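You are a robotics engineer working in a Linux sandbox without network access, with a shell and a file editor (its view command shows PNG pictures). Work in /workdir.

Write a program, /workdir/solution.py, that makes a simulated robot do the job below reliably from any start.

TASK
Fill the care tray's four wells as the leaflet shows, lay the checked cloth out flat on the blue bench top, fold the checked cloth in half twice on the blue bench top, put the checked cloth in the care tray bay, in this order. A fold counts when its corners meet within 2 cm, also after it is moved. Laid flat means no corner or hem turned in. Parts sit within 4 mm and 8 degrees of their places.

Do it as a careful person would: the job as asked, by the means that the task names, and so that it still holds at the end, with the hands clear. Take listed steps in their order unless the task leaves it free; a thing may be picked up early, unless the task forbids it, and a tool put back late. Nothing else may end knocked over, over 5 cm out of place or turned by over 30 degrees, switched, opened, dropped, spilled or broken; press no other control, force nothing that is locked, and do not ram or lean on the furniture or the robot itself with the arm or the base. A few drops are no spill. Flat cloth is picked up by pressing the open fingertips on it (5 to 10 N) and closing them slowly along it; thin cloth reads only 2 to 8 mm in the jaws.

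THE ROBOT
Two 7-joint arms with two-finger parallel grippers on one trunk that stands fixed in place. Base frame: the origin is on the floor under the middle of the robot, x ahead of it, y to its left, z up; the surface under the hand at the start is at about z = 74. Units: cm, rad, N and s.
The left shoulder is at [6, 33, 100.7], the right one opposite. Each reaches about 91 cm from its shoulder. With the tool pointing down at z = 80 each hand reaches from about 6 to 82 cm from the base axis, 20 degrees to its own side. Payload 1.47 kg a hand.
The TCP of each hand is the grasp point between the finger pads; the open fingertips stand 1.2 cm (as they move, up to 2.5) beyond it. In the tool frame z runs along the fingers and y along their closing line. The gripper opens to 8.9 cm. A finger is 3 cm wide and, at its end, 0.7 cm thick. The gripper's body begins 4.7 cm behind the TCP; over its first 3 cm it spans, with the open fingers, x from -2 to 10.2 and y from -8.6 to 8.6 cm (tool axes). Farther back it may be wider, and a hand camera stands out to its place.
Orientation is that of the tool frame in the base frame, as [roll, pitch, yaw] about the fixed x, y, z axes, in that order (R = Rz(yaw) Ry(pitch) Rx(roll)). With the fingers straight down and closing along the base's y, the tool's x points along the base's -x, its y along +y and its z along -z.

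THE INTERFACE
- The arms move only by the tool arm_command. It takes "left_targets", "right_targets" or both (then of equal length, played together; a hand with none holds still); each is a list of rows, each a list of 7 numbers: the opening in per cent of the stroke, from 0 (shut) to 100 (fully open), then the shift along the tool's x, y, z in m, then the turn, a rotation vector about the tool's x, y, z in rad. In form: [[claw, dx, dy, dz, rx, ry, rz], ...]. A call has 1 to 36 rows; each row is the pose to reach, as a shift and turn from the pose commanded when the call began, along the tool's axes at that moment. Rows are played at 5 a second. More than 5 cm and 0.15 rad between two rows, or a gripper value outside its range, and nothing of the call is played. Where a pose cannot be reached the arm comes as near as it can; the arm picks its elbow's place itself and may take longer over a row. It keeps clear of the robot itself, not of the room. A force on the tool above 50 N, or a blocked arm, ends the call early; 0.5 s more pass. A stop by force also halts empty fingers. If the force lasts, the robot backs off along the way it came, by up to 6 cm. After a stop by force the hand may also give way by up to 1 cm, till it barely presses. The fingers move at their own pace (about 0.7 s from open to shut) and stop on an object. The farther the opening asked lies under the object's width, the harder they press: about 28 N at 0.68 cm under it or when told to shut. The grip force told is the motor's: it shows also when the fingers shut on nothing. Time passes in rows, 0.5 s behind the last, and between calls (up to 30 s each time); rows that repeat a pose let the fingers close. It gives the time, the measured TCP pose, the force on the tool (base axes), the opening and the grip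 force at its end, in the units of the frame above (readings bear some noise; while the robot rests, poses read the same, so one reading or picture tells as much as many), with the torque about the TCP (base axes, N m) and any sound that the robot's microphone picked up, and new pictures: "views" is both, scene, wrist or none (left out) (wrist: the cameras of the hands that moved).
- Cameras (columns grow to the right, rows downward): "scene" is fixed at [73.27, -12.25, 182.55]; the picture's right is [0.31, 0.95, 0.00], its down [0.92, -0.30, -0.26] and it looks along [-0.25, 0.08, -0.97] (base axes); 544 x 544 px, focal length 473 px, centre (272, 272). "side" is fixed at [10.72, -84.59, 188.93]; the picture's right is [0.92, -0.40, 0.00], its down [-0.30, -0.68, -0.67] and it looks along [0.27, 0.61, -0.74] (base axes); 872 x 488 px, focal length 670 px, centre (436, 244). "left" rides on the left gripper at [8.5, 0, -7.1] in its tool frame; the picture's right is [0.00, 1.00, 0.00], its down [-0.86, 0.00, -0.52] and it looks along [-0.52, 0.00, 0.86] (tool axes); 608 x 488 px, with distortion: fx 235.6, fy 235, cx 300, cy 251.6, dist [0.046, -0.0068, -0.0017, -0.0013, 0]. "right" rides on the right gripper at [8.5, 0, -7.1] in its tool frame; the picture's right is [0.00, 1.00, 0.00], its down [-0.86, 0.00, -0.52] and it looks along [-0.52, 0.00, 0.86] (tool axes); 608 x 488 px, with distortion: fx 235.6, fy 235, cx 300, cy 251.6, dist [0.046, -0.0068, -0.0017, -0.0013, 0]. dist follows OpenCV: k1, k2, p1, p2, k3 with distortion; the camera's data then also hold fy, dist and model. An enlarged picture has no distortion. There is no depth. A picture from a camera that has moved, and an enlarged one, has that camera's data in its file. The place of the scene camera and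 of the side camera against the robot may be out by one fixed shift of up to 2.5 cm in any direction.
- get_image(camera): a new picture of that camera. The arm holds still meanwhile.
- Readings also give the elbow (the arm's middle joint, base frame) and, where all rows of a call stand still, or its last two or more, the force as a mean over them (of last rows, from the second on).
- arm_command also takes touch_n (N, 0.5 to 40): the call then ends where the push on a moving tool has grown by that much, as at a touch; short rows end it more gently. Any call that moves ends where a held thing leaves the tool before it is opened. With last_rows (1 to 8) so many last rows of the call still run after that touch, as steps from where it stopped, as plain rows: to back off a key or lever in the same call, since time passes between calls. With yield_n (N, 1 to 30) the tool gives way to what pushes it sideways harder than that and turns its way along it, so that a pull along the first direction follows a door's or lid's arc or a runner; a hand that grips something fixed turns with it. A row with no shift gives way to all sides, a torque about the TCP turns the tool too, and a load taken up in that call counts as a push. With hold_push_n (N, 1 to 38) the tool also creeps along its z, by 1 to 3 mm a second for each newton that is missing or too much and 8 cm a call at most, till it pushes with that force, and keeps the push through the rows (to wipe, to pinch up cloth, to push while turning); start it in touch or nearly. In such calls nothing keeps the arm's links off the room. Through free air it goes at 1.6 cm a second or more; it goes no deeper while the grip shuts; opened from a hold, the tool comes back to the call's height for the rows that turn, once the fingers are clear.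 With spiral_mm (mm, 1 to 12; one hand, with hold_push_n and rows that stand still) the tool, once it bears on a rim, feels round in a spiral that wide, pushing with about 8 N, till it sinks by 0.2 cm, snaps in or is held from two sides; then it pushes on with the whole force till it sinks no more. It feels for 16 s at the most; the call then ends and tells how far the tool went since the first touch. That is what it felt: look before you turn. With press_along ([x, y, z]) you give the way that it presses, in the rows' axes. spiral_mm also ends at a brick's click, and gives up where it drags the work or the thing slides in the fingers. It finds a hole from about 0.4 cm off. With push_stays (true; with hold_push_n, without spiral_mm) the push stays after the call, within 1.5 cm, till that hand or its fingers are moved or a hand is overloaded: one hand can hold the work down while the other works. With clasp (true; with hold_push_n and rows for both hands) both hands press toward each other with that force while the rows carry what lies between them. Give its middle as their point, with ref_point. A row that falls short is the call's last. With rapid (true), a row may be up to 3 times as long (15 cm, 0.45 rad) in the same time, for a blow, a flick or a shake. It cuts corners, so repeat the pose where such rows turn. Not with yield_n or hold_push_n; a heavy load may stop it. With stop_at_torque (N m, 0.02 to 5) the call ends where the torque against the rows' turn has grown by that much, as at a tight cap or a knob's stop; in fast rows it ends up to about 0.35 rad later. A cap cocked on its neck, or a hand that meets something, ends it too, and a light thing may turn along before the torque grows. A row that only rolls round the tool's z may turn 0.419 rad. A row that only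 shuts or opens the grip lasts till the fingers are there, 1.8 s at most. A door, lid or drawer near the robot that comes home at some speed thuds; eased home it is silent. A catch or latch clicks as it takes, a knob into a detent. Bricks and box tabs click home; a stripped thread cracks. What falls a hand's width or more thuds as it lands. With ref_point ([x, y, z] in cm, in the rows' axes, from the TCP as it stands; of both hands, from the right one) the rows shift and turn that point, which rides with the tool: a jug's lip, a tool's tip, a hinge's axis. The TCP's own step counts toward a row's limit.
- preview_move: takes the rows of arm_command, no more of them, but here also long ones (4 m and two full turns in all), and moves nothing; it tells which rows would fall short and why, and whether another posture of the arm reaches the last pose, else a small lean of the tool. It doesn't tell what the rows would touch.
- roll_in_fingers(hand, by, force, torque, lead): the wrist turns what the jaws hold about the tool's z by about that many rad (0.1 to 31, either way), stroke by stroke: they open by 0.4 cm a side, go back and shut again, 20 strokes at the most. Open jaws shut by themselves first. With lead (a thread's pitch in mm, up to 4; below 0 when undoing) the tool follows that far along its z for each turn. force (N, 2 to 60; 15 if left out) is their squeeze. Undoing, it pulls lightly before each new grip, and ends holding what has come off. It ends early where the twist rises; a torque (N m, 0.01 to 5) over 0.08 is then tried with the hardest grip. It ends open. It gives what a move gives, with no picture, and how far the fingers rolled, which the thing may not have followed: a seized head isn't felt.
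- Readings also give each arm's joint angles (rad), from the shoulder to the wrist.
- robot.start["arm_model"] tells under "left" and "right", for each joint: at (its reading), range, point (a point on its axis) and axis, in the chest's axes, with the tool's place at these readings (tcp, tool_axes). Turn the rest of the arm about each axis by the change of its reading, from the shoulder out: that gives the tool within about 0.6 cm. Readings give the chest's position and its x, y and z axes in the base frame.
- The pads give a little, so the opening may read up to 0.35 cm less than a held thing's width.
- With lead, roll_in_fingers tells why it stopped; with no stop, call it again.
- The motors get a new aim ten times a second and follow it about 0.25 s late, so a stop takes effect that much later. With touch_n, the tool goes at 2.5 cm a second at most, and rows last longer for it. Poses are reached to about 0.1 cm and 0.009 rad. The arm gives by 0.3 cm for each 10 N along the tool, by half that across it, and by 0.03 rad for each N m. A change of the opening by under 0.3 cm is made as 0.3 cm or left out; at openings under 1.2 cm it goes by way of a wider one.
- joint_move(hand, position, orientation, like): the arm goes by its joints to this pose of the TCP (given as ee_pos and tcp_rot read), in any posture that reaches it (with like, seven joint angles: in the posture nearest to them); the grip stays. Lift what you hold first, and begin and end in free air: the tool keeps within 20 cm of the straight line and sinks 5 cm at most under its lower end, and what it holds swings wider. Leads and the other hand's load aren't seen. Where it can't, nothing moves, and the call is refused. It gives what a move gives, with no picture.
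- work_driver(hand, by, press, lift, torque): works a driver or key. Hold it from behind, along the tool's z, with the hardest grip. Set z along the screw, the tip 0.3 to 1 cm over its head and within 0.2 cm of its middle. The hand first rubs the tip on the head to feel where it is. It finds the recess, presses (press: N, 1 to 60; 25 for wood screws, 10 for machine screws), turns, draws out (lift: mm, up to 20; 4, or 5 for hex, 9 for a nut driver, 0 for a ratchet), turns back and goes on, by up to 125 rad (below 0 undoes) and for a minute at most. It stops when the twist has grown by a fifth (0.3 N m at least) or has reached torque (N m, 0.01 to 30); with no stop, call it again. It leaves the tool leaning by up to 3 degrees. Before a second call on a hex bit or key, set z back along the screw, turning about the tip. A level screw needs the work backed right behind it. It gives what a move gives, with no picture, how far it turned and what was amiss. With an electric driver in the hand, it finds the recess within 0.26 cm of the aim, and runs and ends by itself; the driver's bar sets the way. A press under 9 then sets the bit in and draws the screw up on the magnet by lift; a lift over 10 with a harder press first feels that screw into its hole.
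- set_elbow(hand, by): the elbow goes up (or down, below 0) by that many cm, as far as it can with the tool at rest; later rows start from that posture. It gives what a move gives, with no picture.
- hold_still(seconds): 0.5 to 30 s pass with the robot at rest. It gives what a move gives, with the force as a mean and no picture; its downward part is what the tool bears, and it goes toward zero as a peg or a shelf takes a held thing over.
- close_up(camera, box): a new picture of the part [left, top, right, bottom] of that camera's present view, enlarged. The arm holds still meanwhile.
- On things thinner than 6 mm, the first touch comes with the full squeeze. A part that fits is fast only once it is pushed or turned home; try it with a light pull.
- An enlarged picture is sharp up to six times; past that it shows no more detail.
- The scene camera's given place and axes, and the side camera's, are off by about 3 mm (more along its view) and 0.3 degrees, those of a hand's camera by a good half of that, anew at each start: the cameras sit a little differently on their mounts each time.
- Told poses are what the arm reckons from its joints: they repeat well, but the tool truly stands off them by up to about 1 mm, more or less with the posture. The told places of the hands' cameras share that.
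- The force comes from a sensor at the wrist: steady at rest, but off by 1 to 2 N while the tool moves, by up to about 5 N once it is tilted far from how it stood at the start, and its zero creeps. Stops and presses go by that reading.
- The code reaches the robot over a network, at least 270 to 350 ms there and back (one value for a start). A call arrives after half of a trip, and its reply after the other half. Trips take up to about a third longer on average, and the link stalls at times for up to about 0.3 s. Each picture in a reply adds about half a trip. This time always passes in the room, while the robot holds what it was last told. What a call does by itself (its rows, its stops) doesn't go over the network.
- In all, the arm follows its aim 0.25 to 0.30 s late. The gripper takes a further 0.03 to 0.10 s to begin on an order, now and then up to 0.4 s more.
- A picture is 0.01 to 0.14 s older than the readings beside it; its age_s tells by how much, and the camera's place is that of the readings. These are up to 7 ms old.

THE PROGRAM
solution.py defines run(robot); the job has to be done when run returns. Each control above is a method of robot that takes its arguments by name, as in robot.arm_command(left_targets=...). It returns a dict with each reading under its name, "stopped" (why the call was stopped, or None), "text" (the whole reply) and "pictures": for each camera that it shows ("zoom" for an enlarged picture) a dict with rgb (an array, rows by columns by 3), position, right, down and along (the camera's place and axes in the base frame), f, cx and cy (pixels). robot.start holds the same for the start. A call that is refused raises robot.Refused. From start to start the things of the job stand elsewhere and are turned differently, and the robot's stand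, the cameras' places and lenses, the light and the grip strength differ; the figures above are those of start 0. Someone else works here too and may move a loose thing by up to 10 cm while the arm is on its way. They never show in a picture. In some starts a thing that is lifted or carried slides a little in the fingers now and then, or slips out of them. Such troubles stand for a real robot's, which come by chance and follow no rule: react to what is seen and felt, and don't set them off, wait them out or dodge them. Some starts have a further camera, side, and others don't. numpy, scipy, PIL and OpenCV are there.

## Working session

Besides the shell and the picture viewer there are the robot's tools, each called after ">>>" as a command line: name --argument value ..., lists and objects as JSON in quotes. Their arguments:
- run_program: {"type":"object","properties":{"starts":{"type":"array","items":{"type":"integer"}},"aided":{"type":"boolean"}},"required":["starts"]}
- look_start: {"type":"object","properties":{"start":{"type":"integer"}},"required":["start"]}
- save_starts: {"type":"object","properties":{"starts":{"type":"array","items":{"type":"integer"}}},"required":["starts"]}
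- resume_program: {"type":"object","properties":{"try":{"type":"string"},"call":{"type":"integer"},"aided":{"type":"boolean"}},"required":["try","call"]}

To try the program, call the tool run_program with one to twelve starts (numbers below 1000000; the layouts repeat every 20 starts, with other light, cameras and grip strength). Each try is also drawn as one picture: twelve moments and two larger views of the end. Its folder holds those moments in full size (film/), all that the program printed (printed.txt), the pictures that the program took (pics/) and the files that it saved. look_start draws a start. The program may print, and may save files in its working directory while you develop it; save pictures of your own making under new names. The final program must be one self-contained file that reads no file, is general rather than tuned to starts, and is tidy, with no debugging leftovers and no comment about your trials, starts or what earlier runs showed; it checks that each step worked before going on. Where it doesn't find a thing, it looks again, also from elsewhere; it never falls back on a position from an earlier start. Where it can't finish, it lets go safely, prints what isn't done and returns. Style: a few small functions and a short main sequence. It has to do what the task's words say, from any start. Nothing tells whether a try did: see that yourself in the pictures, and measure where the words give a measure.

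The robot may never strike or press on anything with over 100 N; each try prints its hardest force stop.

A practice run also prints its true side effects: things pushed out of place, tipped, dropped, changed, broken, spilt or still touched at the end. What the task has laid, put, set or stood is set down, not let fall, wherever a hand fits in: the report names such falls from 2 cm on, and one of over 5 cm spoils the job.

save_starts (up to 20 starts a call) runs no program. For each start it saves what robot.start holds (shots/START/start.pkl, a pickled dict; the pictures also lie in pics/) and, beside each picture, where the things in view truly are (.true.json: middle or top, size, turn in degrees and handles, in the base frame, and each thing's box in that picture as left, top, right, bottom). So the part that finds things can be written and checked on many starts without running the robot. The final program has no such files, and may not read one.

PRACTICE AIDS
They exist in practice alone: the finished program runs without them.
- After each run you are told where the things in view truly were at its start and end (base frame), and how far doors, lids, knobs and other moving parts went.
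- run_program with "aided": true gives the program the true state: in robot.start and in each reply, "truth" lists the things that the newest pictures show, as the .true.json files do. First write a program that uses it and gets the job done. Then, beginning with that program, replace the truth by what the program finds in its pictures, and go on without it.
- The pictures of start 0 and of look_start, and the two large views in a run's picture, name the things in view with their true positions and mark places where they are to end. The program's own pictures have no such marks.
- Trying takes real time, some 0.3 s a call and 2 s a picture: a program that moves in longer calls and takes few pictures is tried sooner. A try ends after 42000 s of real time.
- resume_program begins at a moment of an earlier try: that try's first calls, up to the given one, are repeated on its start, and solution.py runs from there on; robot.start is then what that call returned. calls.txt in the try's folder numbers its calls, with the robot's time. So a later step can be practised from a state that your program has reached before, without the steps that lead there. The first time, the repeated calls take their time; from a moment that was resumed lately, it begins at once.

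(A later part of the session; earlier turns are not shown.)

View /workdir/view/a.png

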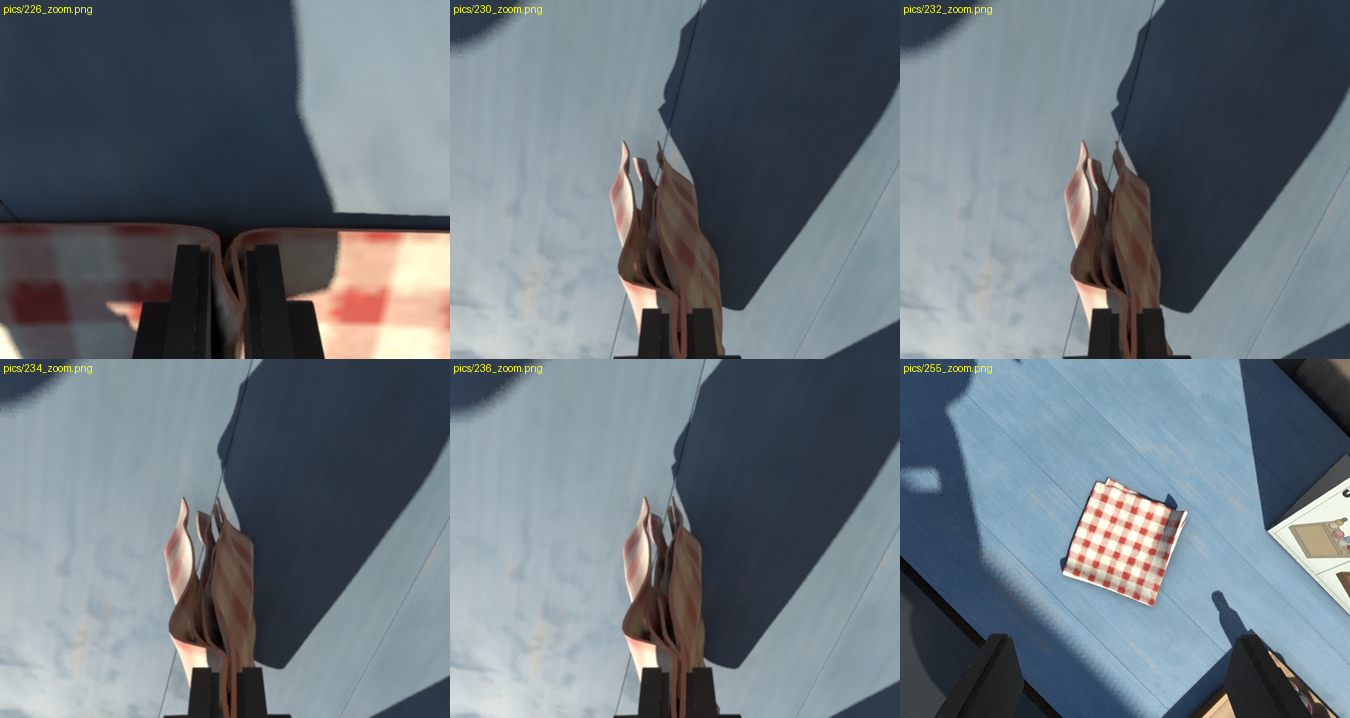

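```bash
cd /workdir && wc -l src/*.py && cat src/m0*.py src/m1*.py
```

```text
   36 src/m0_head.py
  196 src/m1_motion.py
  106 src/m2_view.py
  215 src/m3_find.py
  247 src/m4_fill.py
  150 src/m5_cloth.py
  412 src/m6_spread.py
  117 src/m7_fold.py
 1479 total
"""Fill the care tray, spread the checked cloth, fold it twice and lay it in the tray's bay.

Lengths are in cm, angles in degrees, heights are counted from the bench top.
"""
from collections import namedtuple
from itertools import chain, combinations, islice, product

import cv2
import numpy as np
from scipy import ndimage, optimize, spatial
from scipy.spatial.transform import Rotation

DEBUG = True
BENCH_Z = 74.0
HANDS = ("left", "right")
SIDE = {"left": 1, "right": -1}
SHOULDER = {"left": np.array([6.0, 33.0, 100.7]), "right": np.array([6.0, -33.0, 100.7])}
FINGERTIP = 2.5      # how far the fingertips stand beyond the TCP
STROKE = 8.88        # the jaws' full opening
LENS = np.array([8.5, 0, -7.0])      # a hand's camera in the tool frame, and its axes
LENS_AXES = np.array([[0, 1, 0], [-0.856, 0, -0.517], [-0.517, 0, 0.856]])

TRAY = np.array([14.6, 11.55])       # half its length and width
RIM, WELL_FLOOR, BAY_FLOOR = 2.8, 1.4, 0.6
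BAY, BAY_HALF = np.array([-3.05, 0]), 10.75      # in the tray's frame, like the wells and the block they are in
BLOCK, BLOCK_HALF = np.array([11.2, 0]), np.array([3.4, 11.55])

# The parts in the leaflet's order. Body is the height of the widest stretch, hold that of the fingertips
# in a grasp; rounds are the circles (height, radius) that show from above, the uppermost first.
Part = namedtuple("Part", "name radius height body hold rounds well")
PARTS = (Part("flax oil bottle", 1.8, 9.9, 6.2, 3.6, ((9.8, 1.05), (6.0, 1.8)), (10.9, 8.25)),
         Part("wax tin", 2.5, 3.4, 3.4, 1.5, ((3.3, 2.47), (3.4, 1.9)), (10.9, 2.7)),
         Part("scouring salt jar", 1.95, 7.0, 7.0, 3.0, ((6.9, 1.9),), (10.9, -2.95)),
         Part("pot brush", 2.2, 7.1, 3.5, 1.6, ((6.5, 1.63), (3.5, 2.2)), (10.9, -8.15)))
BOTTLE, TIN, JAR, BRUSH = PARTS
PLAY = 0.1                           # between a part and the wall of its well


class Trouble(Exception):
    """A step cannot be finished."""


# ---------------------------------------------------------------- geometry

def heading(angle):
    return np.array([np.cos(np.radians(angle)), np.sin(np.radians(angle))])


def angle_of(v):
    return float(np.degrees(np.arctan2(v[1], v[0])))


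def wrap(angle, period=360):
    return (angle + period / 2) % period - period / 2


def length(v):
    return float(np.linalg.norm(v))


def unit(v):
    return np.asarray(v, float) / max(length(v), 1e-9)


def turned(points, angle):
    """Points in the plane, turned about the origin."""
    return np.asarray(points, float) @ np.array([heading(angle), heading(angle + 90)])


def bearing(hand, xy):
    """The direction in which a place lies from a hand's shoulder."""
    return angle_of(np.asarray(xy[:2]) - SHOULDER[hand][:2])


def spot(xy, height, yaw, grip, lean=(0, 0)):
    """A hand's pose: where its fingertips are, which way its camera side faces,
    its opening in per cent, and by how much its fingers lean toward x and y."""
    return np.array([xy[0], xy[1], height, yaw, grip, lean[0], lean[1]], float)


def tool_pose(s):
    """The TCP's position and axes at a spot."""
    upright = Rotation.from_euler("xyz", [180, 0, s[3]], degrees=True)
    axes = (Rotation.from_rotvec([s[6], -s[5], 0], degrees=True) * upright).as_matrix()
    return np.array([s[0], s[1], BENCH_Z + s[2]]) - FINGERTIP * axes[:, 2], axes


def reach_left(hand, s, shifts=np.zeros((1, 2))):
    """How much of the arm's reach is to spare at a spot, for each of some shifts of it."""
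    position, axes = tool_pose(s)
    arm = position + np.c_[shifts, np.zeros(len(shifts))] - 24.7 * axes[:, 2] - SHOULDER[hand]
    sideways = arm - np.outer(arm @ axes[:, 2], axes[:, 2])
    return 62.5 - np.linalg.norm(arm - 7.6 * sideways / np.linalg.norm(sideways, axis=1, keepdims=True), axis=1)


def reaching(hand, s, level=False):
    """The spot with its fingers leaning outward as far as the arm's reach needs; if level, both tips stay at one height."""
    s, outward = s.copy(), heading(bearing(hand, s))
    if level:
        outward = heading(s[3]) * np.sign(heading(s[3]) @ outward)
    for _ in range(20 if level else 50):
        if reach_left(hand, s)[0] > 0:
            break
        s[5:] += outward
    return s


def posture(model, chest, position, axes):
    """Joint angles that reach a pose with the elbow up."""
    points = np.array(model["point"]) + chest
    joints = np.array(model["axis"])
    aim = np.radians(angle_of(position - points[0]))
    turn = wrap(np.arctan2(axes[1, 0], axes[0, 0]) - aim, 2 * np.pi)
    low, high = np.array(model["range"]).T + [[0.05], [-0.05]]

    def miss(q):
        tcp = np.array(model["tcp"]) + chest
        tool = np.array(model["tool_axes"]).T
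        for i in reversed(range(7)):
            step = Rotation.from_rotvec(joints[i] * (q[i] - model["at"][i])).as_matrix()
            tcp, tool = points[i] + step @ (tcp - points[i]), step @ tool
        return np.r_[(tcp - position) / 30, Rotation.from_matrix(tool @ axes.T).as_rotvec(), 0.02 * q[2]]

    guess = np.array([aim, 0, 0, 1.6, 0, 1.5, -turn]) * [joints[0, 2], 1, 1, 1, 1, 1, joints[0, 2]]
    return optimize.least_squares(miss, np.clip(guess, low, high), bounds=(low, high)).x


# ---------------------------------------------------------------- moving

class Rig:
    """The robot with its newest readings."""

    def __init__(self, robot):
        self.robot = robot
        self.now = robot.start
        self.lens_error = {h: np.zeros(3) for h in HANDS}
        self.grip = {h: round(100 * min(1, self.opening(h) / STROKE)) * (self.opening(h) > 1.2) for h in HANDS}

    def call(self, control, **arguments):
        reply = getattr(self.robot, control)(**arguments)
        if "left_ee_pos" in reply:
            self.now = reply
        return reply

    def opening(self, hand):
        return self.now[hand + "_opening"]

    def force(self, hand):
        return np.array(self.now[hand + "_force"])

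    def pose(self, hand):
        axes = Rotation.from_euler("xyz", self.now[hand + "_tcp_rot"]).as_matrix()
        return np.array(self.now[hand + "_ee_pos"], float), axes

    def at(self, hand):
        """The hand's present spot; its yaw tells how far the wrist is wound up."""
        position, axes = self.pose(hand)
        tip = position + FINGERTIP * axes[:, 2]
        lean = unit(axes[:2, 2]) * np.degrees(np.arccos(np.clip(-axes[2, 2], -1, 1)))
        yaw = angle_of(Rotation.from_rotvec([-lean[1], lean[0], 0], degrees=True).apply(axes[:, 0]))
        wound = bearing(hand, tip) + SIDE[hand] * np.degrees(self.now[hand + "_joint angles"][6])
        return spot(tip, tip[2] - BENCH_Z, wound + wrap(yaw - wound), self.grip[hand], lean)

    def shifted(self, hand, by=(0, 0), up=0, grip=None):
        s = self.at(hand)
        s[:3] += [by[0], by[1], up]
        s[4] = s[4] if grip is None else grip
        return s

    def rows(self, paths):
        """Paths of spots as the robot takes them: as shifts and turns from where each hand is."""
        rows = {}
        for hand, path in paths.items():
            origin, frame = self.pose(hand)
            rows[hand + "_targets"] = [
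                [float(grip), *(frame.T @ (position - origin) / 100).tolist(),
                 *Rotation.from_matrix(frame.T @ axes).as_rotvec().tolist()]
                for grip, position, axes in ((s[4], *tool_pose(s)) for s in path)]
        return rows

    def play(self, paths, **options):
        """Plays one spot a row. True if every hand got to its last one."""
        for first in range(0, len(next(iter(paths.values()))), 36):
            piece = {hand: path[first:first + 36] for hand, path in paths.items()}
            self.grip.update({hand: path[-1][4] for hand, path in piece.items()})
            if self.call("arm_command", **self.rows(piece), **options)["stopped"]:
                return False
            if "hold_push_n" not in options and any(
                    length(self.pose(hand)[0] - tool_pose(path[-1])[0]) > 0.8 for hand, path in piece.items()):
                return False
        return True

    def paths(self, ways, step, turn):
        """Fills in between each hand's spots, keeping the hands in step with each other."""
        last = {hand: self.at(hand) for hand in ways}
        paths = {hand: [] for hand in ways}
        for targets in zip(*ways.values()):
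            goal = {hand: reaching(hand, s) for hand, s in zip(ways, targets)}
            count = 1
            for hand, s in goal.items():
                s[3] = bearing(hand, s) + wrap(s[3] - bearing(hand, s))
                change = s - last[hand]
                count = max(count, length(change[:3]) / step, (abs(change[3]) + length(change[5:])) / turn)
            shares = np.linspace(0, 1, int(np.ceil(count)) + 1)[1:]
            for hand, s in goal.items():
                paths[hand] += [last[hand] + share * (s - last[hand]) for share in shares]
            last = goal
        return paths

    def move(self, ways, step=4.0, rest=0, **options):
        """Takes each hand through its list of spots."""
        return self.play({hand: path + path[-1:] * rest for hand, path in self.paths(ways, step, 7.5).items()}, **options)

    def can_move(self, ways):
        try:
            reply = self.call("preview_move", **self.rows(self.paths(ways, 40, 60)))
        except self.robot.Refused as e:
            if DEBUG: print('   preview refused', str(e)[:150])
            return False
        if DEBUG: print('   preview', reply['text'][:260].replace('\n', ' '))
        return not any("short" in name for name in reply)

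    def swing(self, hand, s):
        """Takes a hand to a spot by its joints, which also brings the elbow back up."""
        position, axes = tool_pose(reaching(hand, s))
        like = posture(self.robot.start["arm_model"][hand], np.array(self.now["chest position"]), position, axes)
        try:
            self.call("joint_move", hand=hand, position=position.tolist(), like=like.tolist(),
                      orientation=Rotation.from_matrix(axes).as_euler("xyz").tolist())
        except self.robot.Refused:
            return False
        return self.grip[hand] == s[4] or self.move({hand: [s]})
```

```bash
cd /workdir && cat src/m5*.py
```

```text
# ---------------------------------------------------------------- seeing the cloth

CLOTH = 33.4         # the length of a hem
CHECK = CLOTH / 12   # from one red check to the next
FIRST_CHECK = 0.85   # from two of the hems to the first red check; from the other two it is half a period more
SCRAP = 0.05         # a patch under this share of the cloth is taken for something else
TRACE = 0.25         # between the points of an outline

# A place on a hem: the directions along the hem and into the cloth, the kinds (+1 or -1) of that hem and, at a
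# corner, of the hem that runs inward, and how sure all this is.
Hold = namedtuple("Hold", "xy along inward kind side sure")


def cloth_mask(warm, green, light, glare, seen, on_tray, cell):
    """The cloth among the places seen. Its pale checks are told from worn paint by the edges round them."""
    seen = ndimage.binary_erosion(seen, iterations=3)
    unlike = warm - 0.15 * light - green
    bench = seen & (unlike < 0.08)
    if bench.any():
        unlike += np.where(glare, 4, 0.6) * np.maximum(light - np.percentile(light[bench], 97), 0) * (warm > 0.1)
    unlike[on_tray] = np.minimum(unlike, 0.87 - warm - 2.5 * green + 0.28 * np.minimum(light, 0))[on_tray]
    checked = seen & (disc_mean(seen & (green < -0.17) & (light > -2.2), 2.7, cell) > 0.005)
    marks = np.zeros(seen.shape, np.int32)
    marks[ndimage.binary_erosion(~checked | (unlike < 0.08), border_value=1)] = 1
    marks[ndimage.binary_erosion(checked & (unlike > 0.33), iterations=2)] = 2
    tones = np.dstack([np.minimum(unlike, 0.45), 0.4 * light, 0 * light])
    cv2.watershed(np.clip(128 + 150 * tones, 0, 255).astype(np.uint8), marks)
    mask = largest(disc_mean(marks == 2, 0.3, cell) > 0.4)
    return ndimage.binary_fill_holes(disc_mean(disc_mean(mask, 1, cell) > 0.001, 1, cell) > 0.999)


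class Cloth:
    """The cloth's outline and checks, as one picture shows them."""

    def __init__(self, view, places, tray, near_edge):
        height = 0.2 + BAY_FLOOR * (tray.distance(places) < 0)
        warm, green, light = (cv2.GaussianBlur(tint, (0, 0), 1) for tint in view.tints(places, height))
        colours = view.colours(places, height)
        seen = (colours.max(2) > 0) & (tray.distance(places, BLOCK, BLOCK_HALF) > 0) & (places[..., 0] > near_edge - 1.5)
        self.places, self.cell = places, cell_of(places)
        self.red = (warm / 4 - green).astype(np.float32)
        mask = cloth_mask(warm, green, light, colours[..., 1] > 246, seen, tray.distance(places) < 1.5, self.cell)
        self.depth = ndimage.distance_transform_edt(mask) * self.cell
        self.share = mask.sum() * (self.cell / CLOTH) ** 2
        if self.share > SCRAP:
            self.centre = places[mask].mean(0)
            rim = max(cv2.findContours(mask.astype(np.uint8), cv2.RETR_EXTERNAL, cv2.CHAIN_APPROX_NONE)[0], key=len)
            rim = ndimage.gaussian_filter1d(places[rim[:, 0, 1], rim[:, 0, 0]], 2, axis=0, mode="wrap")
            run = np.r_[0, np.cumsum(np.linalg.norm(np.diff(rim, axis=0), axis=1))]
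            self.outline = np.c_[tuple(np.interp(np.arange(0, run[-1], TRACE), run, values) for values in rim.T)]

    def inside(self, xy, depth):
        """The nearest place that lies so deep within the outline."""
        places = self.places[self.depth >= min(depth, self.depth.max())]
        return places[np.argmin(np.linalg.norm(places - xy, axis=1))]

    def stretch(self, index, start, end):
        """The outline from so many cm past one of its points to so many."""
        steps = np.round(np.linspace(start, end, round(abs(end - start) / TRACE) + 1) / TRACE).astype(int)
        return self.outline.take(index + steps, axis=0, mode="wrap")

    def hem_match(self, origin, along, inward, depth):
        """Near +1 or -1 if the checks lie as they do beside a hem of that kind, else near 0."""
        ahead, deep = np.meshgrid(0.2 + np.arange(0, 2, 1 / 16) * CHECK, 0.2 + np.arange(0, depth, 1 / 16) * CHECK)
        cells = (origin + ahead[..., None] * along + deep[..., None] * inward - self.places[0, 0]) / self.cell
        red = cv2.remap(self.red, cells[..., ::-1].astype(np.float32), None, cv2.INTER_LINEAR)
        return float(np.mean(red * np.cos(2 * np.pi * (deep - FIRST_CHECK) / CHECK)) / (0.42 * red.std() + 0.002))

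    def tips(self, span=3):
        """The outline's sharp points: their index and the angle there."""
        before, after = (np.roll(self.outline, round(way * span / TRACE), axis=0) - self.outline for way in (1, -1))
        angles = np.degrees(np.arctan2(cross(after, before), (after * before).sum(1))) % 360
        sharp = (angles == ndimage.minimum_filter1d(angles, round(span / TRACE), mode="wrap")) & (angles < 135)
        return [(index, angles[index]) for index in np.flatnonzero(sharp)]

    def corner(self, index):
        """The two holds at a sharp point of the outline, one for each of its hems."""
        (a, first), (b, second) = (line_through(self.stretch(index, way * 0.75, way * 4)) for way in (1, -1))
        xy = self.outline[index]
        if cross(first, second) > 0.5:
            xy = a + first * cross(b - a, second) / cross(first, second)
        one, other = self.hem_match(xy, first, second, 2), self.hem_match(xy, second, first, 2)
        sure = min(abs(one), abs(other), 1) * ramp(abs(first @ second), 0.6, 0.25) * ramp(length(xy - self.outline[index]), 1.4, 0.7)
        return (Hold(xy, first, second, np.sign(one), np.sign(other), sure),
                Hold(xy, second, first, np.sign(other), np.sign(one), sure))

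    def hem_end(self, index, way, kind):
        """Follows a hem from a corner. The farthest hold on it, and how far along that is."""
        found = None, 0
        for run in np.arange(4, CLOTH - 3):
            middle, along = line_through(self.stretch(index, way * (run - CHECK), way * (run + CHECK)))
            inward = turned(along, 90 * way)
            match = kind * self.hem_match(middle - CHECK * along, along, inward, 1)
            if match > 0.6:
                found = Hold(middle, -along, inward, kind, 0, min(match, 1)), run
            elif run > found[1] + 4:
                break
        return found

    def oblong(self):
        """The corners of the four straight sides that fit the outline, and how far each is from the cloth."""
        box = cv2.boxPoints(cv2.minAreaRect(self.outline.astype(np.float32))).astype(float)
        sides = []
        for a, b in zip(box, np.roll(box, -1, axis=0)):
            share, off = (self.outline - a) @ (b - a) / length(b - a) ** 2, np.abs(cross(self.outline - a, unit(b - a)))
            near = (np.abs(share - 0.5) < 0.42) & (off < 2.5)
            sides.append(line_through(self.outline[near]) if near.sum() > 20 else (a, unit(b - a)))
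        corners = np.array([a + u * cross(b - a, v) / cross(u, v) for (a, u), (b, v) in zip(sides[-1:] + sides, sides)])
        return corners, np.linalg.norm(self.outline[:, None] - corners, axis=2).min(0)

    def bluntness(self):
        """For each corner of the oblong: above 0 if the cloth is turned in there, so that it falls short and has no point."""
        corners, gaps = self.oblong()
        nearest = np.linalg.norm(self.outline[:, None] - corners, axis=2).argmin(0)
        points = [(self.stretch(index, -2, 2)[[0, -1]].mean(0) - self.outline[index]) @ unit(corners.mean(0) - corner)
                  for index, corner in zip(nearest, corners)]
        return gaps - points + 0.12

    def has_size(self, times):
        """Whether the outline is as long and as wide as that of the cloth folded in half so many times."""
        corners, gaps = self.oblong()
        opposite = np.linalg.norm(corners - np.roll(corners, 1, axis=0), axis=1).reshape(2, 2)
        excess = opposite[:, np.argsort(opposite.sum(0))] - CLOTH / np.array([(1, 1), (2, 1), (2, 2)][times])
        if times == 0:
            return self.share > 0.97 and excess.min() > -1.1 and excess.mean(0).min() > -0.6 and gaps.max() < 2.6
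        return self.share * 2 ** times > 0.92 and -1.3 < excess.min() and excess.max() < 1.2 and gaps.max() < 1.8

    def evenness(self):
        """How evenly the checks run on over the whole top layer, both ways; a pleat breaks their beat."""
        places, red = self.places[self.depth > 1.2], self.red[self.depth > 1.2]
        red = (red - red.mean()) / red.std()
        return min(max(abs(np.mean(red * np.exp(2j * np.pi * places @ heading(angle_of(side) + slant) / CHECK)))
                       for slant in range(-6, 7)) for side in np.diff(self.oblong()[0][:3], axis=0))

    def lies_folded(self, times):
        """Whether the cloth lies folded in half so many times; for none, whether it lies flat."""
        return self.has_size(times) and (self.bluntness().max() < 0 if times == 0 else times == 1 or self.evenness() > 0.31)


def cross(a, b):
    return a[..., 0] * b[..., 1] - a[..., 1] * b[..., 0]


def line_through(points):
    """The middle of some points, and the direction in which they run."""
    middle = points.mean(0)
    along = np.linalg.svd(points - middle)[2][0]
    return middle, along * np.sign(along @ (points[-1] - points[0]) + 1e-9)
```

```bash
cd /workdir && cat src/m6*.py
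```

```text
# ---------------------------------------------------------------- lifting and laying the cloth

PARKED = {"left": spot((30, 52), 25, 40, 45), "right": spot((38, -42), 25, -15, 45)}

# Where a hand pinches, which way from there is to lead when the cloth is laid, and the jaws' opening.
Pinch = namedtuple("Pinch", "xy facing opening")

# A hand's way leads over the cloth, onto it, up, over to the laying's course, out to the full width and along it.
Plan = namedtuple("Plan", "merit ways middle direction laying")
OVER, ONTO, UP, HIGH, ACROSS, TAUT, READY = range(7)

# A manner of laying held cloth down. The course is that of the fingertips: how far ahead of the laid cloth's
# middle, how high, and how far the wrist leads. The cover is the bench that it takes: how far ahead and to each side.
# The jaws hold at least so much of it, and let it go by opening to so many per cent.
Laying = namedtuple("Laying", "course cover thickness release")
BY_TIP = Laying(((-23, 47, 0), (-23, 45, 0), (22, 3, 0), (24, 0.6, 0)), ((-26, 8), (0, 17), (27, 3)), 0.08, 45)
SPREADING = ((-23.5, 36, 0), (-23.5, 32, 0), (-10.5, 24, 0), (10.5, 4, 0), (13.5, 3, 0), (13.5, 0.4, 0))
BY_EDGE = Laying(SPREADING, ((-17, 15), (0, 22), (17, 17)), 0.08, 45)
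BY_HEM = Laying(SPREADING, ((-22, 17), (0, 20), (17, 17)), 0.08, 45)
FOLDING = ((-15, 20, 0), (-15, 17, 0), (-7, 12.5, 10), (4, 2.3, 25), (7, 1.3, 25))
FIRST_FOLD = Laying(FOLDING, ((-11, 17), (9, 17)), 0.08, 30)
SECOND_FOLD = Laying(FOLDING, ((-13, 10), (9, 10)), 0.33, 30)


def park(rig, hand):
    if length(rig.at(hand)[:3] - PARKED[hand][:3]) > 3:
        rise(rig, hand, 18)
        rig.swing(hand, PARKED[hand]) or rig.move({hand: [PARKED[hand]]})


def look_at_cloth(rig, things, expected):
    """The cloth as seen from over its middle. The search begins where it is expected."""
    for centre in (expected, *np.array([(52., 35), (55, 5), things.tray.centre, (35, 25), (70, 25), (50, 55)])):
        for _ in range(3):
            hand, other = HANDS[::-1] if length(centre - SHOULDER["right"][:2]) < 78 else HANDS
            park(rig, other)
            rise(rig, hand, 18)
            outward = bearing(hand, centre)
            rig.swing(hand, vantage(centre - 9 * heading(outward), 35, outward, 100, 31))
            view = snapshot(rig, hand, centre, 32)
            things.note_bench(view, centre)
            cloth = Cloth(view, grid(centre, 32, 0.1), things.tray, things.near_edge)
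            if cloth.share <= SCRAP:
                break
            if length(cloth.centre - centre) < 7:
                if DEBUG: show(rig, cloth, things)
                return cloth
            centre = cloth.centre
    raise Trouble("the cloth is not to be seen")


def winding(hand, way):
    """How far the wrist winds up along a way whose yaws run on without a jump."""
    turns = np.array([s[3] - bearing(hand, s) for s in way])
    return np.abs(turns - turns[0] + wrap(turns[0])).max()


def room_along(things, hand, way):
    return min(things.room(hand_points(reaching(hand, s))) for s in way)


def best_way_round(things, hand, way, liking, settled=None):
    """The half turn, if any, that keeps a wrist from its stop and gives the hand most room, as far as its way is settled."""
    def merit(turn):
        turned_way = way + [0, 0, 0, turn, 0, 0, 0]
        room = room_along(things, hand, turned_way[:settled])
        return min(room - 1, 0, (160 - winding(hand, turned_way)) / 4) - liking * turn / 180 - winding(hand, turned_way) / 1000

    turn = max((0, 180), key=merit)
    return turn, merit(turn)


def home_of(things):
    """The middle of the part of the bench where both hands work best."""
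    return np.array([max(48, things.near_edge + 20), max(things.tray.centre[1] + 42, 4)])


def best_middle(things, laying, courses, direction):
    """Where to lay the cloth for the most room and reach to spare, and a merit for that place."""
    home = home_of(things)
    middles = grid(home, 18, 1.5).reshape(-1, 2)
    cover = turned([(ahead, way * side) for ahead, side in laying.cover for way in (-1, 1)], direction)
    margins = [things.free_bench(middles[:, None] + cover).min(1) - 1]
    for hand, course in courses.items():
        for s in [*course[1:], *np.linspace(course[-3], course[-1], 4)[1:3]]:
            leaning = s.copy()
            leaning[5:] += (15 if s[2] < 5 else 30) * heading(bearing(hand, s[:2] + home))
            margins.append(0.6 * reach_left(hand, leaning, middles))
            if s[2] < 25:
                margins.append(things.room(hand_points(s) + np.c_[middles, np.zeros(len(middles))][:, None]) - 1)
        if laying is FIRST_FOLD:
            next_pinch = 7 * heading(direction) * SIDE[hand] * np.sign(heading(direction)[1])
            margins.append(0.6 * reach_left(hand, spot(next_pinch, 0.5, 0, 0), middles) - 0.5)
    upright = np.min([reach_left(hand, course[-1], middles) for hand, course in courses.items()], axis=0)
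    merits = np.minimum(np.min(margins, axis=0), 1.5) + 0.25 * np.minimum(upright, 1) - 0.05 * np.linalg.norm(middles - home, axis=1)
    return middles[np.argmax(merits)], merits.max()


def can_pinch(things, hand, s):
    return (reach_left(hand, s)[0] > 0 and things.room(hand_points(s)) > 0
            and s[0] > things.near_edge + 1.5 and s[1] < things.left_edge - 1.5)


def hands_clear(ways):
    """Whether two hands keep clear of each other at each spot of their ways."""
    return len(ways) == 1 or all(spatial.distance.cdist(hand_points(a), hand_points(b)).min() > 1.2
                                 for a, b in zip(*ways.values()))


def plans(things, pinches, laying, facing, directions, merit=0, width=None):
    """Plans to pinch the cloth and lay it with its facing side toward each of some directions."""
    centre = np.mean([pinch.xy for pinch in pinches.values()], axis=0)
    span = np.ptp([pinch.xy @ heading(facing + 90) for pinch in pinches.values()])
    width = span if width is None else width
    height = min(laying.course[0][1], 20 if span else np.inf)
    for rank, direction in enumerate(directions):
        ways, worth = {}, merit - 0.15 * rank
        for hand, (xy, own, opening) in pinches.items():
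            side = np.sign(round((xy - centre) @ heading(facing + 90)))
            yaw, aside = facing + 90 * side, side * max(14 - span / 2, 0) * heading(facing + 90)
            way = [spot(xy + aside, 16, yaw + wrap(own - facing), opening), spot(xy, 0.5, yaw + wrap(own - facing), opening),
                   spot(xy, 4, yaw + wrap(own - facing), 0), spot(xy, height, yaw, 0)]
            for apart, (ahead, high, lead) in [(min(span, width), laying.course[0])] + [(width, p) for p in laying.course]:
                way.append(spot(home_of(things) + turned((ahead, side * apart / 2), direction), high,
                                yaw + wrap(direction - facing), 0, -lead * heading(direction)))
            way = np.array(way)
            turn, ease = best_way_round(things, hand, way[ONTO:], 0.4 * abs(side) + 9 * (0 < span < 24), settled=1)
            way[:, 3] += turn
            way[ONTO] = reaching(hand, way[ONTO], level=True)
            way[ACROSS:, :2] -= home_of(things)
            ways[hand], worth = way, worth + ease - 0.1 * length(way[ONTO, 5:])
        middle, room = best_middle(things, laying, {hand: way[TAUT:] for hand, way in ways.items()}, direction)
        for way in ways.values():
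            way[ACROSS:, :2] += middle
        if room > -4 and hands_clear(ways) and all(
                can_pinch(things, hand, way[ONTO]) and winding(hand, way) < 170 for hand, way in ways.items()):
            yield Plan(worth + room, ways, middle, direction, laying)


def pair_plans(things, a, b, laying, slants, merit=0, width=None):
    """Plans for two pinches, with either hand at the first. They lay the cloth at each of some slants
    from the course that has the hands side by side."""
    for hands in (HANDS, HANDS[::-1]):
        pinches = dict(zip(hands, (a, b)))
        pair = angle_of(pinches["left"].xy - pinches["right"].xy)
        awkward = abs(wrap(pair - 90 - np.mean([bearing(hand, pinch.xy) for hand, pinch in pinches.items()])))
        across = 1 if wrap(pair - angle_of(heading(a.facing) + heading(b.facing))) > 0 else -1
        if awkward < 105:
            yield from plans(things, pinches, laying, pair - 90 * across,
                             90 - 90 * across + np.array(slants), merit - (awkward / 80) ** 2, width)


def first_possible(rig, choices):
    """The best of some plans that the arms can follow, with an idle hand out of the way, or None."""
    ranked = sorted(choices, key=lambda plan: -plan.merit)
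    for plan in islice((plan for plan in ranked if hands_clear(rig.paths(plan.ways, 4, 12))), 8):
        for hand in set(HANDS) - set(plan.ways):
            park(rig, hand)
        if rig.can_move(plan.ways):
            if DEBUG: print('  plan merit %.1f' % plan.merit, plan.middle.round(), plan.direction, {h: np.round(w[[1, 4, -1]][:, [0, 1, 3]]).tolist() for h, w in plan.ways.items()})
            return plan
    return None


def holding(rig, hands, thickness=0.08):
    return all(rig.opening(hand) > thickness for hand in hands)


def closing(rig, spots, drift):
    """For each hand, the spots in which its fingers close along the bench while it drifts by so much."""
    return {hand: [spot(s[:2] + np.array(drift) * (1 - grip / s[4]), rig.at(hand)[2], s[3], grip, s[5:])
                   for grip in [s[4]] * 5 + list(np.arange(s[4] - 7, 14, -7)) + [0] * 4] for hand, s in spots.items()}


def unpinch(rig, spots, drift=(0, 0)):
    """Opens the fingers while they press on the cloth, which smooths their pleats out again."""
    rig.play({hand: path[:2:-1] for hand, path in closing(rig, spots, drift).items()}, hold_push_n=4)
    rig.move({hand: [rig.shifted(hand, up=4)] for hand in spots}, step=2)


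def pinch_up(rig, spots, thickness, drift=(0, 0)):
    """Presses the open fingertips on the cloth and closes them along it. True if each hand then holds enough."""
    if not rig.move({hand: [s + [0, 0, 3, 0, 0, 0, 0]] for hand, s in spots.items()}):
        return False
    rig.move({hand: [s] for hand, s in spots.items()}, step=0.5, touch_n=5)
    rig.play(closing(rig, spots, drift), hold_push_n=6)
    rig.move({hand: [rig.shifted(hand, up=0.3)] for hand in spots}, rest=2)
    if DEBUG: info(rig, spots, 'pinch')
    if holding(rig, spots, thickness):
        return True
    unpinch(rig, spots, drift)
    return False


def pinch_doubled(rig, spots, thickness):
    """Pinches a doubled cloth at its crease and lifts that a little. Both layers then stand up in a ridge
    that runs to the open side, where the other hand closes on it."""
    (first, crease), (second, hems) = spots.items()
    if not (rig.move({hand: [s + [0, 0, 6, 0, 0, 0, 0]] for hand, s in spots.items()})
            and pinch_up(rig, {first: crease}, thickness)):
        return False
    shutting = [spot(hems[:2], 0.7, hems[3], grip, hems[5:]) for grip in (hems[4], 30, 0, 0)]
    if rig.move({first: [rig.shifted(first, up=3.5)]}, step=1) and rig.move({second: shutting[:1]}, step=1.5):
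        rig.play({second: shutting})
    if DEBUG: info(rig, spots, 'doubled')
    if holding(rig, spots, thickness):
        return True
    rig.move({hand: [spot(s[:2], 0.5, s[3], 0, s[5:])] for hand, s in spots.items()}, step=0.5, touch_n=5)
    unpinch(rig, spots)
    return False


def let_go(rig, hands, opening=45):
    rig.move({hand: [rig.shifted(hand, grip=opening)] for hand in hands}, rest=1)
    rig.move({hand: [rig.shifted(hand, -8 * rig.pose(hand)[1][:2, 2], 8)] for hand in hands}, step=2)


def put_down(rig, ways):
    """Lays whatever still hangs from the hands on the bench, along the rest of their ways if they can."""
    if any(holding(rig, [hand]) for hand in ways):
        stage = READY if rig.at(next(iter(ways)))[2] > 15 else -2
        if not any(rig.move({hand: way[first:] for hand, way in ways.items()}, step=2) for first in (stage, -2)):
            for hand in ways:
                rig.move({hand: [rig.shifted(hand, up=1.5 - rig.at(hand)[2])]}, step=0.5, touch_n=5)
    let_go(rig, ways)


def relay(rig, plan):
    """Pinches the cloth, lifts it and lays it down. Returns whether all went as planned, and where it now is."""
    ways = plan.ways

    def follow(first, last, **options):
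        return rig.move({hand: way[first:last] for hand, way in ways.items()}, **options) and holding(rig, ways)

    follow(OVER, ONTO)
    take = pinch_doubled if plan.laying is SECOND_FOLD else pinch_up
    if not take(rig, {hand: way[ONTO] for hand, way in ways.items()}, plan.laying.thickness):
        let_go(rig, ways)
        return False, np.mean([way[ONTO, :2] for way in ways.values()], axis=0)
    done = follow(UP, TAUT, step=2.5)
    if done and all(length(way[TAUT] - way[ACROSS]) > 0.2 for way in ways.values()):
        if not follow(TAUT, READY, step=0.4, touch_n=4):
            for hand, way in ways.items():
                way[TAUT:, :2] += rig.at(hand)[:2] - way[TAUT, :2] + 0.7 * unit(way[ACROSS, :2] - way[TAUT, :2])
    done = done and follow(READY, READY + 1, step=3, rest=3)
    if DEBUG: cc(rig, 'hang'); info(rig, ways)
    done = done and follow(READY + 1, None, step=2)
    if done:
        let_go(rig, ways, plan.laying.release)
    else:
        put_down(rig, ways)
    return done, plan.middle


# ---------------------------------------------------------------- spreading the cloth

SQUARE_ON = (0, 15, -15, 30, -30)


def hem_pinch(hold, side_inset):
    return Pinch(hold.xy + 3.2 * hold.inward + side_inset * abs(hold.side) * hold.along, angle_of(-hold.inward), 45)


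def hem_holds(cloth):
    """Pairs of holds on one hem, with their merit and the length of hem between them."""
    corners = [(index, cloth.corner(index)) for index, _ in cloth.tips()]
    corners = [(index, holds) for index, holds in corners if holds[0].sure > 0.55]
    for a, b in combinations([hold for _, holds in corners for hold in holds], 2):
        join = unit(b.xy - a.xy)
        fit = min(a.along @ join, -b.along @ join)
        if a.kind == b.kind and a.side != b.side and fit > 0 and 20 < length(b.xy - a.xy) < CLOTH + 1.5:
            same_face = cross(a.along, a.inward) * cross(b.along, b.inward) < 0
            yield 1 + a.sure + b.sure + fit - 2 * (not same_face), a, b, CLOTH - 0.2
    for index, holds in corners:
        for way, hold in zip((1, -1), holds):
            end, run = cloth.hem_end(index, way, hold.kind)
            if end and length(end.xy - hold.xy) > 17:
                yield hold.sure + run / CLOTH, hold, end, run


def hem_plans(things, cloth):
    """Plans to lift the cloth by one hem. Where corners may lie on each other, a deeper pinch takes the upper one."""
    for merit, a, b, run in sorted(hem_holds(cloth), key=lambda pair: -pair[0]):
        inset = 5 if b.side and cloth.share < 0.58 else 1.7
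        yield pair_plans(things, hem_pinch(a, inset), hem_pinch(b, inset), BY_HEM, SQUARE_ON, merit,
                         run - inset * (1 + abs(b.side)))


def edge_plans(things, cloth):
    """Plans to lift the cloth by the ends of a long side of its outline, so that all other folds fall open."""
    hull = cv2.approxPolyDP(cv2.convexHull(cloth.outline.astype(np.float32)), 2, True)[:, 0]
    for a, b in zip(hull, np.roll(hull, 1, axis=0)):
        ends = [cloth.inside(end, 2.5) for end in (a, b)]
        span, outward = length(ends[0] - ends[1]), angle_of(ends[0] - ends[1]) + 90
        outward += 180 * (heading(outward) @ (a + b - 2 * cloth.centre) < 0)
        if 16 < span < 40:
            yield from pair_plans(things, *(Pinch(end, outward, 45) for end in ends), BY_EDGE, SQUARE_ON[:3],
                                  -abs(span - 27) / 5, min(span + 10, 38))


def tip_pinches(cloth):
    """Places to lift the cloth by one hand, the best first: true corners, other sharp points, its middle."""
    pinches = [(-9, Pinch(cloth.inside(cloth.centre, 4), facing, 50)) for facing in (0, 90)]
    for index, angle in cloth.tips():
        xy, sure = cloth.outline[index], cloth.corner(index)[0].sure
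        inward = unit(cloth.stretch(index, -4, 4).mean(0) - xy)
        pinches.append((2 * ramp(sure, 0.5, 0.9) - angle / 100 - 0.02 * xy[0], Pinch(xy + 3.3 * inward, angle_of(-inward), 50)))
    return [pinch for _, pinch in sorted(pinches, key=lambda pair: -pair[0])]


def tip_plans(things, cloth):
    for pinch in tip_pinches(cloth):
        yield chain(*(plans(things, {hand: pinch}, BY_TIP, pinch.facing, (90, 70, 110, 270, 250, 290)) for hand in HANDS))


def wipe(rig, things, ends, outward, distance):
    """Strokes two corners outward and draws the cloth their way, which pulls its curls and pleats flat.
    The stroke is as long as there is room for. False if there is none."""
    ends = ends[np.argsort(-ends[:, 1])]
    for stroke in np.arange(distance, 1, -1):
        ways = {}
        for hand, corner, other in zip(HANDS, ends, ends[::-1]):
            along = unit(other - corner)
            way = np.array([spot(corner - back * outward + aside * along, height, angle_of(-along), 0) for back, aside, height
                            in ((3.5, 3.5, 14), (3.5, 3.5, 0.7), (1.2, 1.5, 0.5), (1.2 - stroke, 1.1, 0.5))])
            way[:, 3] += best_way_round(things, hand, way, 0.4)[0]
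            ways[hand] = way
        if (things.free_bench(ends + (stroke - 1.2) * outward).min() > -0.5 and hands_clear(rig.paths(ways, 4, 12))
                and all(room_along(things, hand, way) > 0.3 for hand, way in ways.items())):
            break
    else:
        return False
    if rig.move({hand: way[:2] for hand, way in ways.items()}):
        rig.move({hand: way[2:3] for hand, way in ways.items()}, step=0.7)
        rig.play({hand: [reaching(hand, way[2] + share * (way[3] - way[2]))
                         for share in (0, 0, 0, 0.15, 0.3, 0.5, 0.7, 0.85, 1, 1)] for hand, way in ways.items()}, hold_push_n=4)
        if DEBUG: info(rig, ways, 'wipe'); say('WIPE', stroke)
    rig.move({hand: [rig.shifted(hand, up=8)] for hand in ways}, step=3)
    return True


def mend(rig, things, corner, inward):
    """Frees a corner that is tucked under: lifts it by its diagonal, sets it down farther out and strokes it back in,
    so that its tip rolls out. False if there is no room for that."""
    hand, other = sorted(HANDS, key=lambda hand: length(corner - SHOULDER[hand][:2] - 30 * heading(0)))
    way = np.array([spot(corner + inset * inward, height, angle_of(-inward), grip) for inset, height, grip
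                    in ((4.6, 14, 45), (4.6, 0.5, 45), (4.6, 2.5, 0), (3.1, 2.5, 0), (3.1, 0.3, 0), (4.9, 0.3, 45))])
    way[:, 3] += best_way_round(things, hand, way, 0)[0]
    way[1:] = [reaching(hand, s, level=True) for s in way[1:]]
    if not all(can_pinch(things, hand, s) for s in way[1:]):
        return False
    park(rig, other)
    if rig.move({hand: way[:1]}) and pinch_up(rig, {hand: way[1]}, 0.08):
        rig.move({hand: way[2:5]}, step=1)
        unpinch(rig, {hand: way[5]}, -1.8 * inward)
    let_go(rig, [hand])
    return True


class Spreader:
    """Opens the cloth out step by step, and remembers what the last steps did."""

    def __init__(self):
        self.wipes, self.missed = [], []
        self.widest, self.stuck, self.mends = 0, 0, 0

    def is_new(self, plan):
        return not any(all(length(way[ONTO, :2] - xy) < 3 for way, xy in zip(plan.ways.values(), places))
                       for places in self.missed if len(places) == len(plan.ways))

    def smooth(self, rig, things, cloth):
        """Wipes or mends a cloth that is nearly flat. False if neither is due."""
        corners, gaps = cloth.oblong()
        while self.wipes and cloth.share > 0.86:
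            direction, distance = self.wipes.pop(0)
            ends = np.argsort(corners @ heading(direction))[2:]
            if gaps[ends].max() > 2.6:
                break
            if wipe(rig, things, corners[ends], unit(corners[ends].mean(0) - corners.mean(0)), distance):
                return True
        self.wipes = []
        corner = corners[np.argmax(cloth.bluntness())]
        inward = unit(corners.mean(0) - corner)
        if self.mends < 3 and cloth.has_size(0) and not cloth.lies_folded(0) and mend(rig, things, corner, inward):
            if DEBUG: say('MEND', cloth.bluntness().max().round(1))
            away = 180 * (inward[0] < 0)
            self.mends, self.wipes = self.mends + 1, [(away, 4), (away + 180, 2)]
            return True
        return False

    def step(self, rig, things, cloth):
        """Relays the cloth once, and returns where it then is."""
        if not self.missed:
            self.stuck = 0 if cloth.share > self.widest + 0.04 else self.stuck + 1
            self.widest = max(self.widest, cloth.share)
        by_two = chain(hem_plans(things, cloth), [edge_plans(things, cloth)]) if self.stuck < 3 else ()
        for choices in chain(by_two, tip_plans(things, cloth)):
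            plan = first_possible(rig, filter(self.is_new, choices))
            if plan:
                done, xy = relay(rig, plan)
                if DEBUG: say(('TIP' if len(plan.ways) == 1 else 'HEM' if plan.laying is BY_HEM else 'EDGE') + ('' if done else ' FAILED'), plan.direction)
                self.widest, self.mends = self.widest * (plan.laying is not BY_TIP), 0
                if done and plan.laying is not BY_TIP:
                    self.wipes = [(plan.direction + 180, 6), (plan.direction, 2)]
                self.missed = [] if done else self.missed[-2:] + [[way[ONTO, :2] for way in plan.ways.values()]]
                return xy
        if DEBUG: say('NOPLAN')
        self.missed, self.stuck = [], 0
        survey(rig, things)
        return cloth.centre
```

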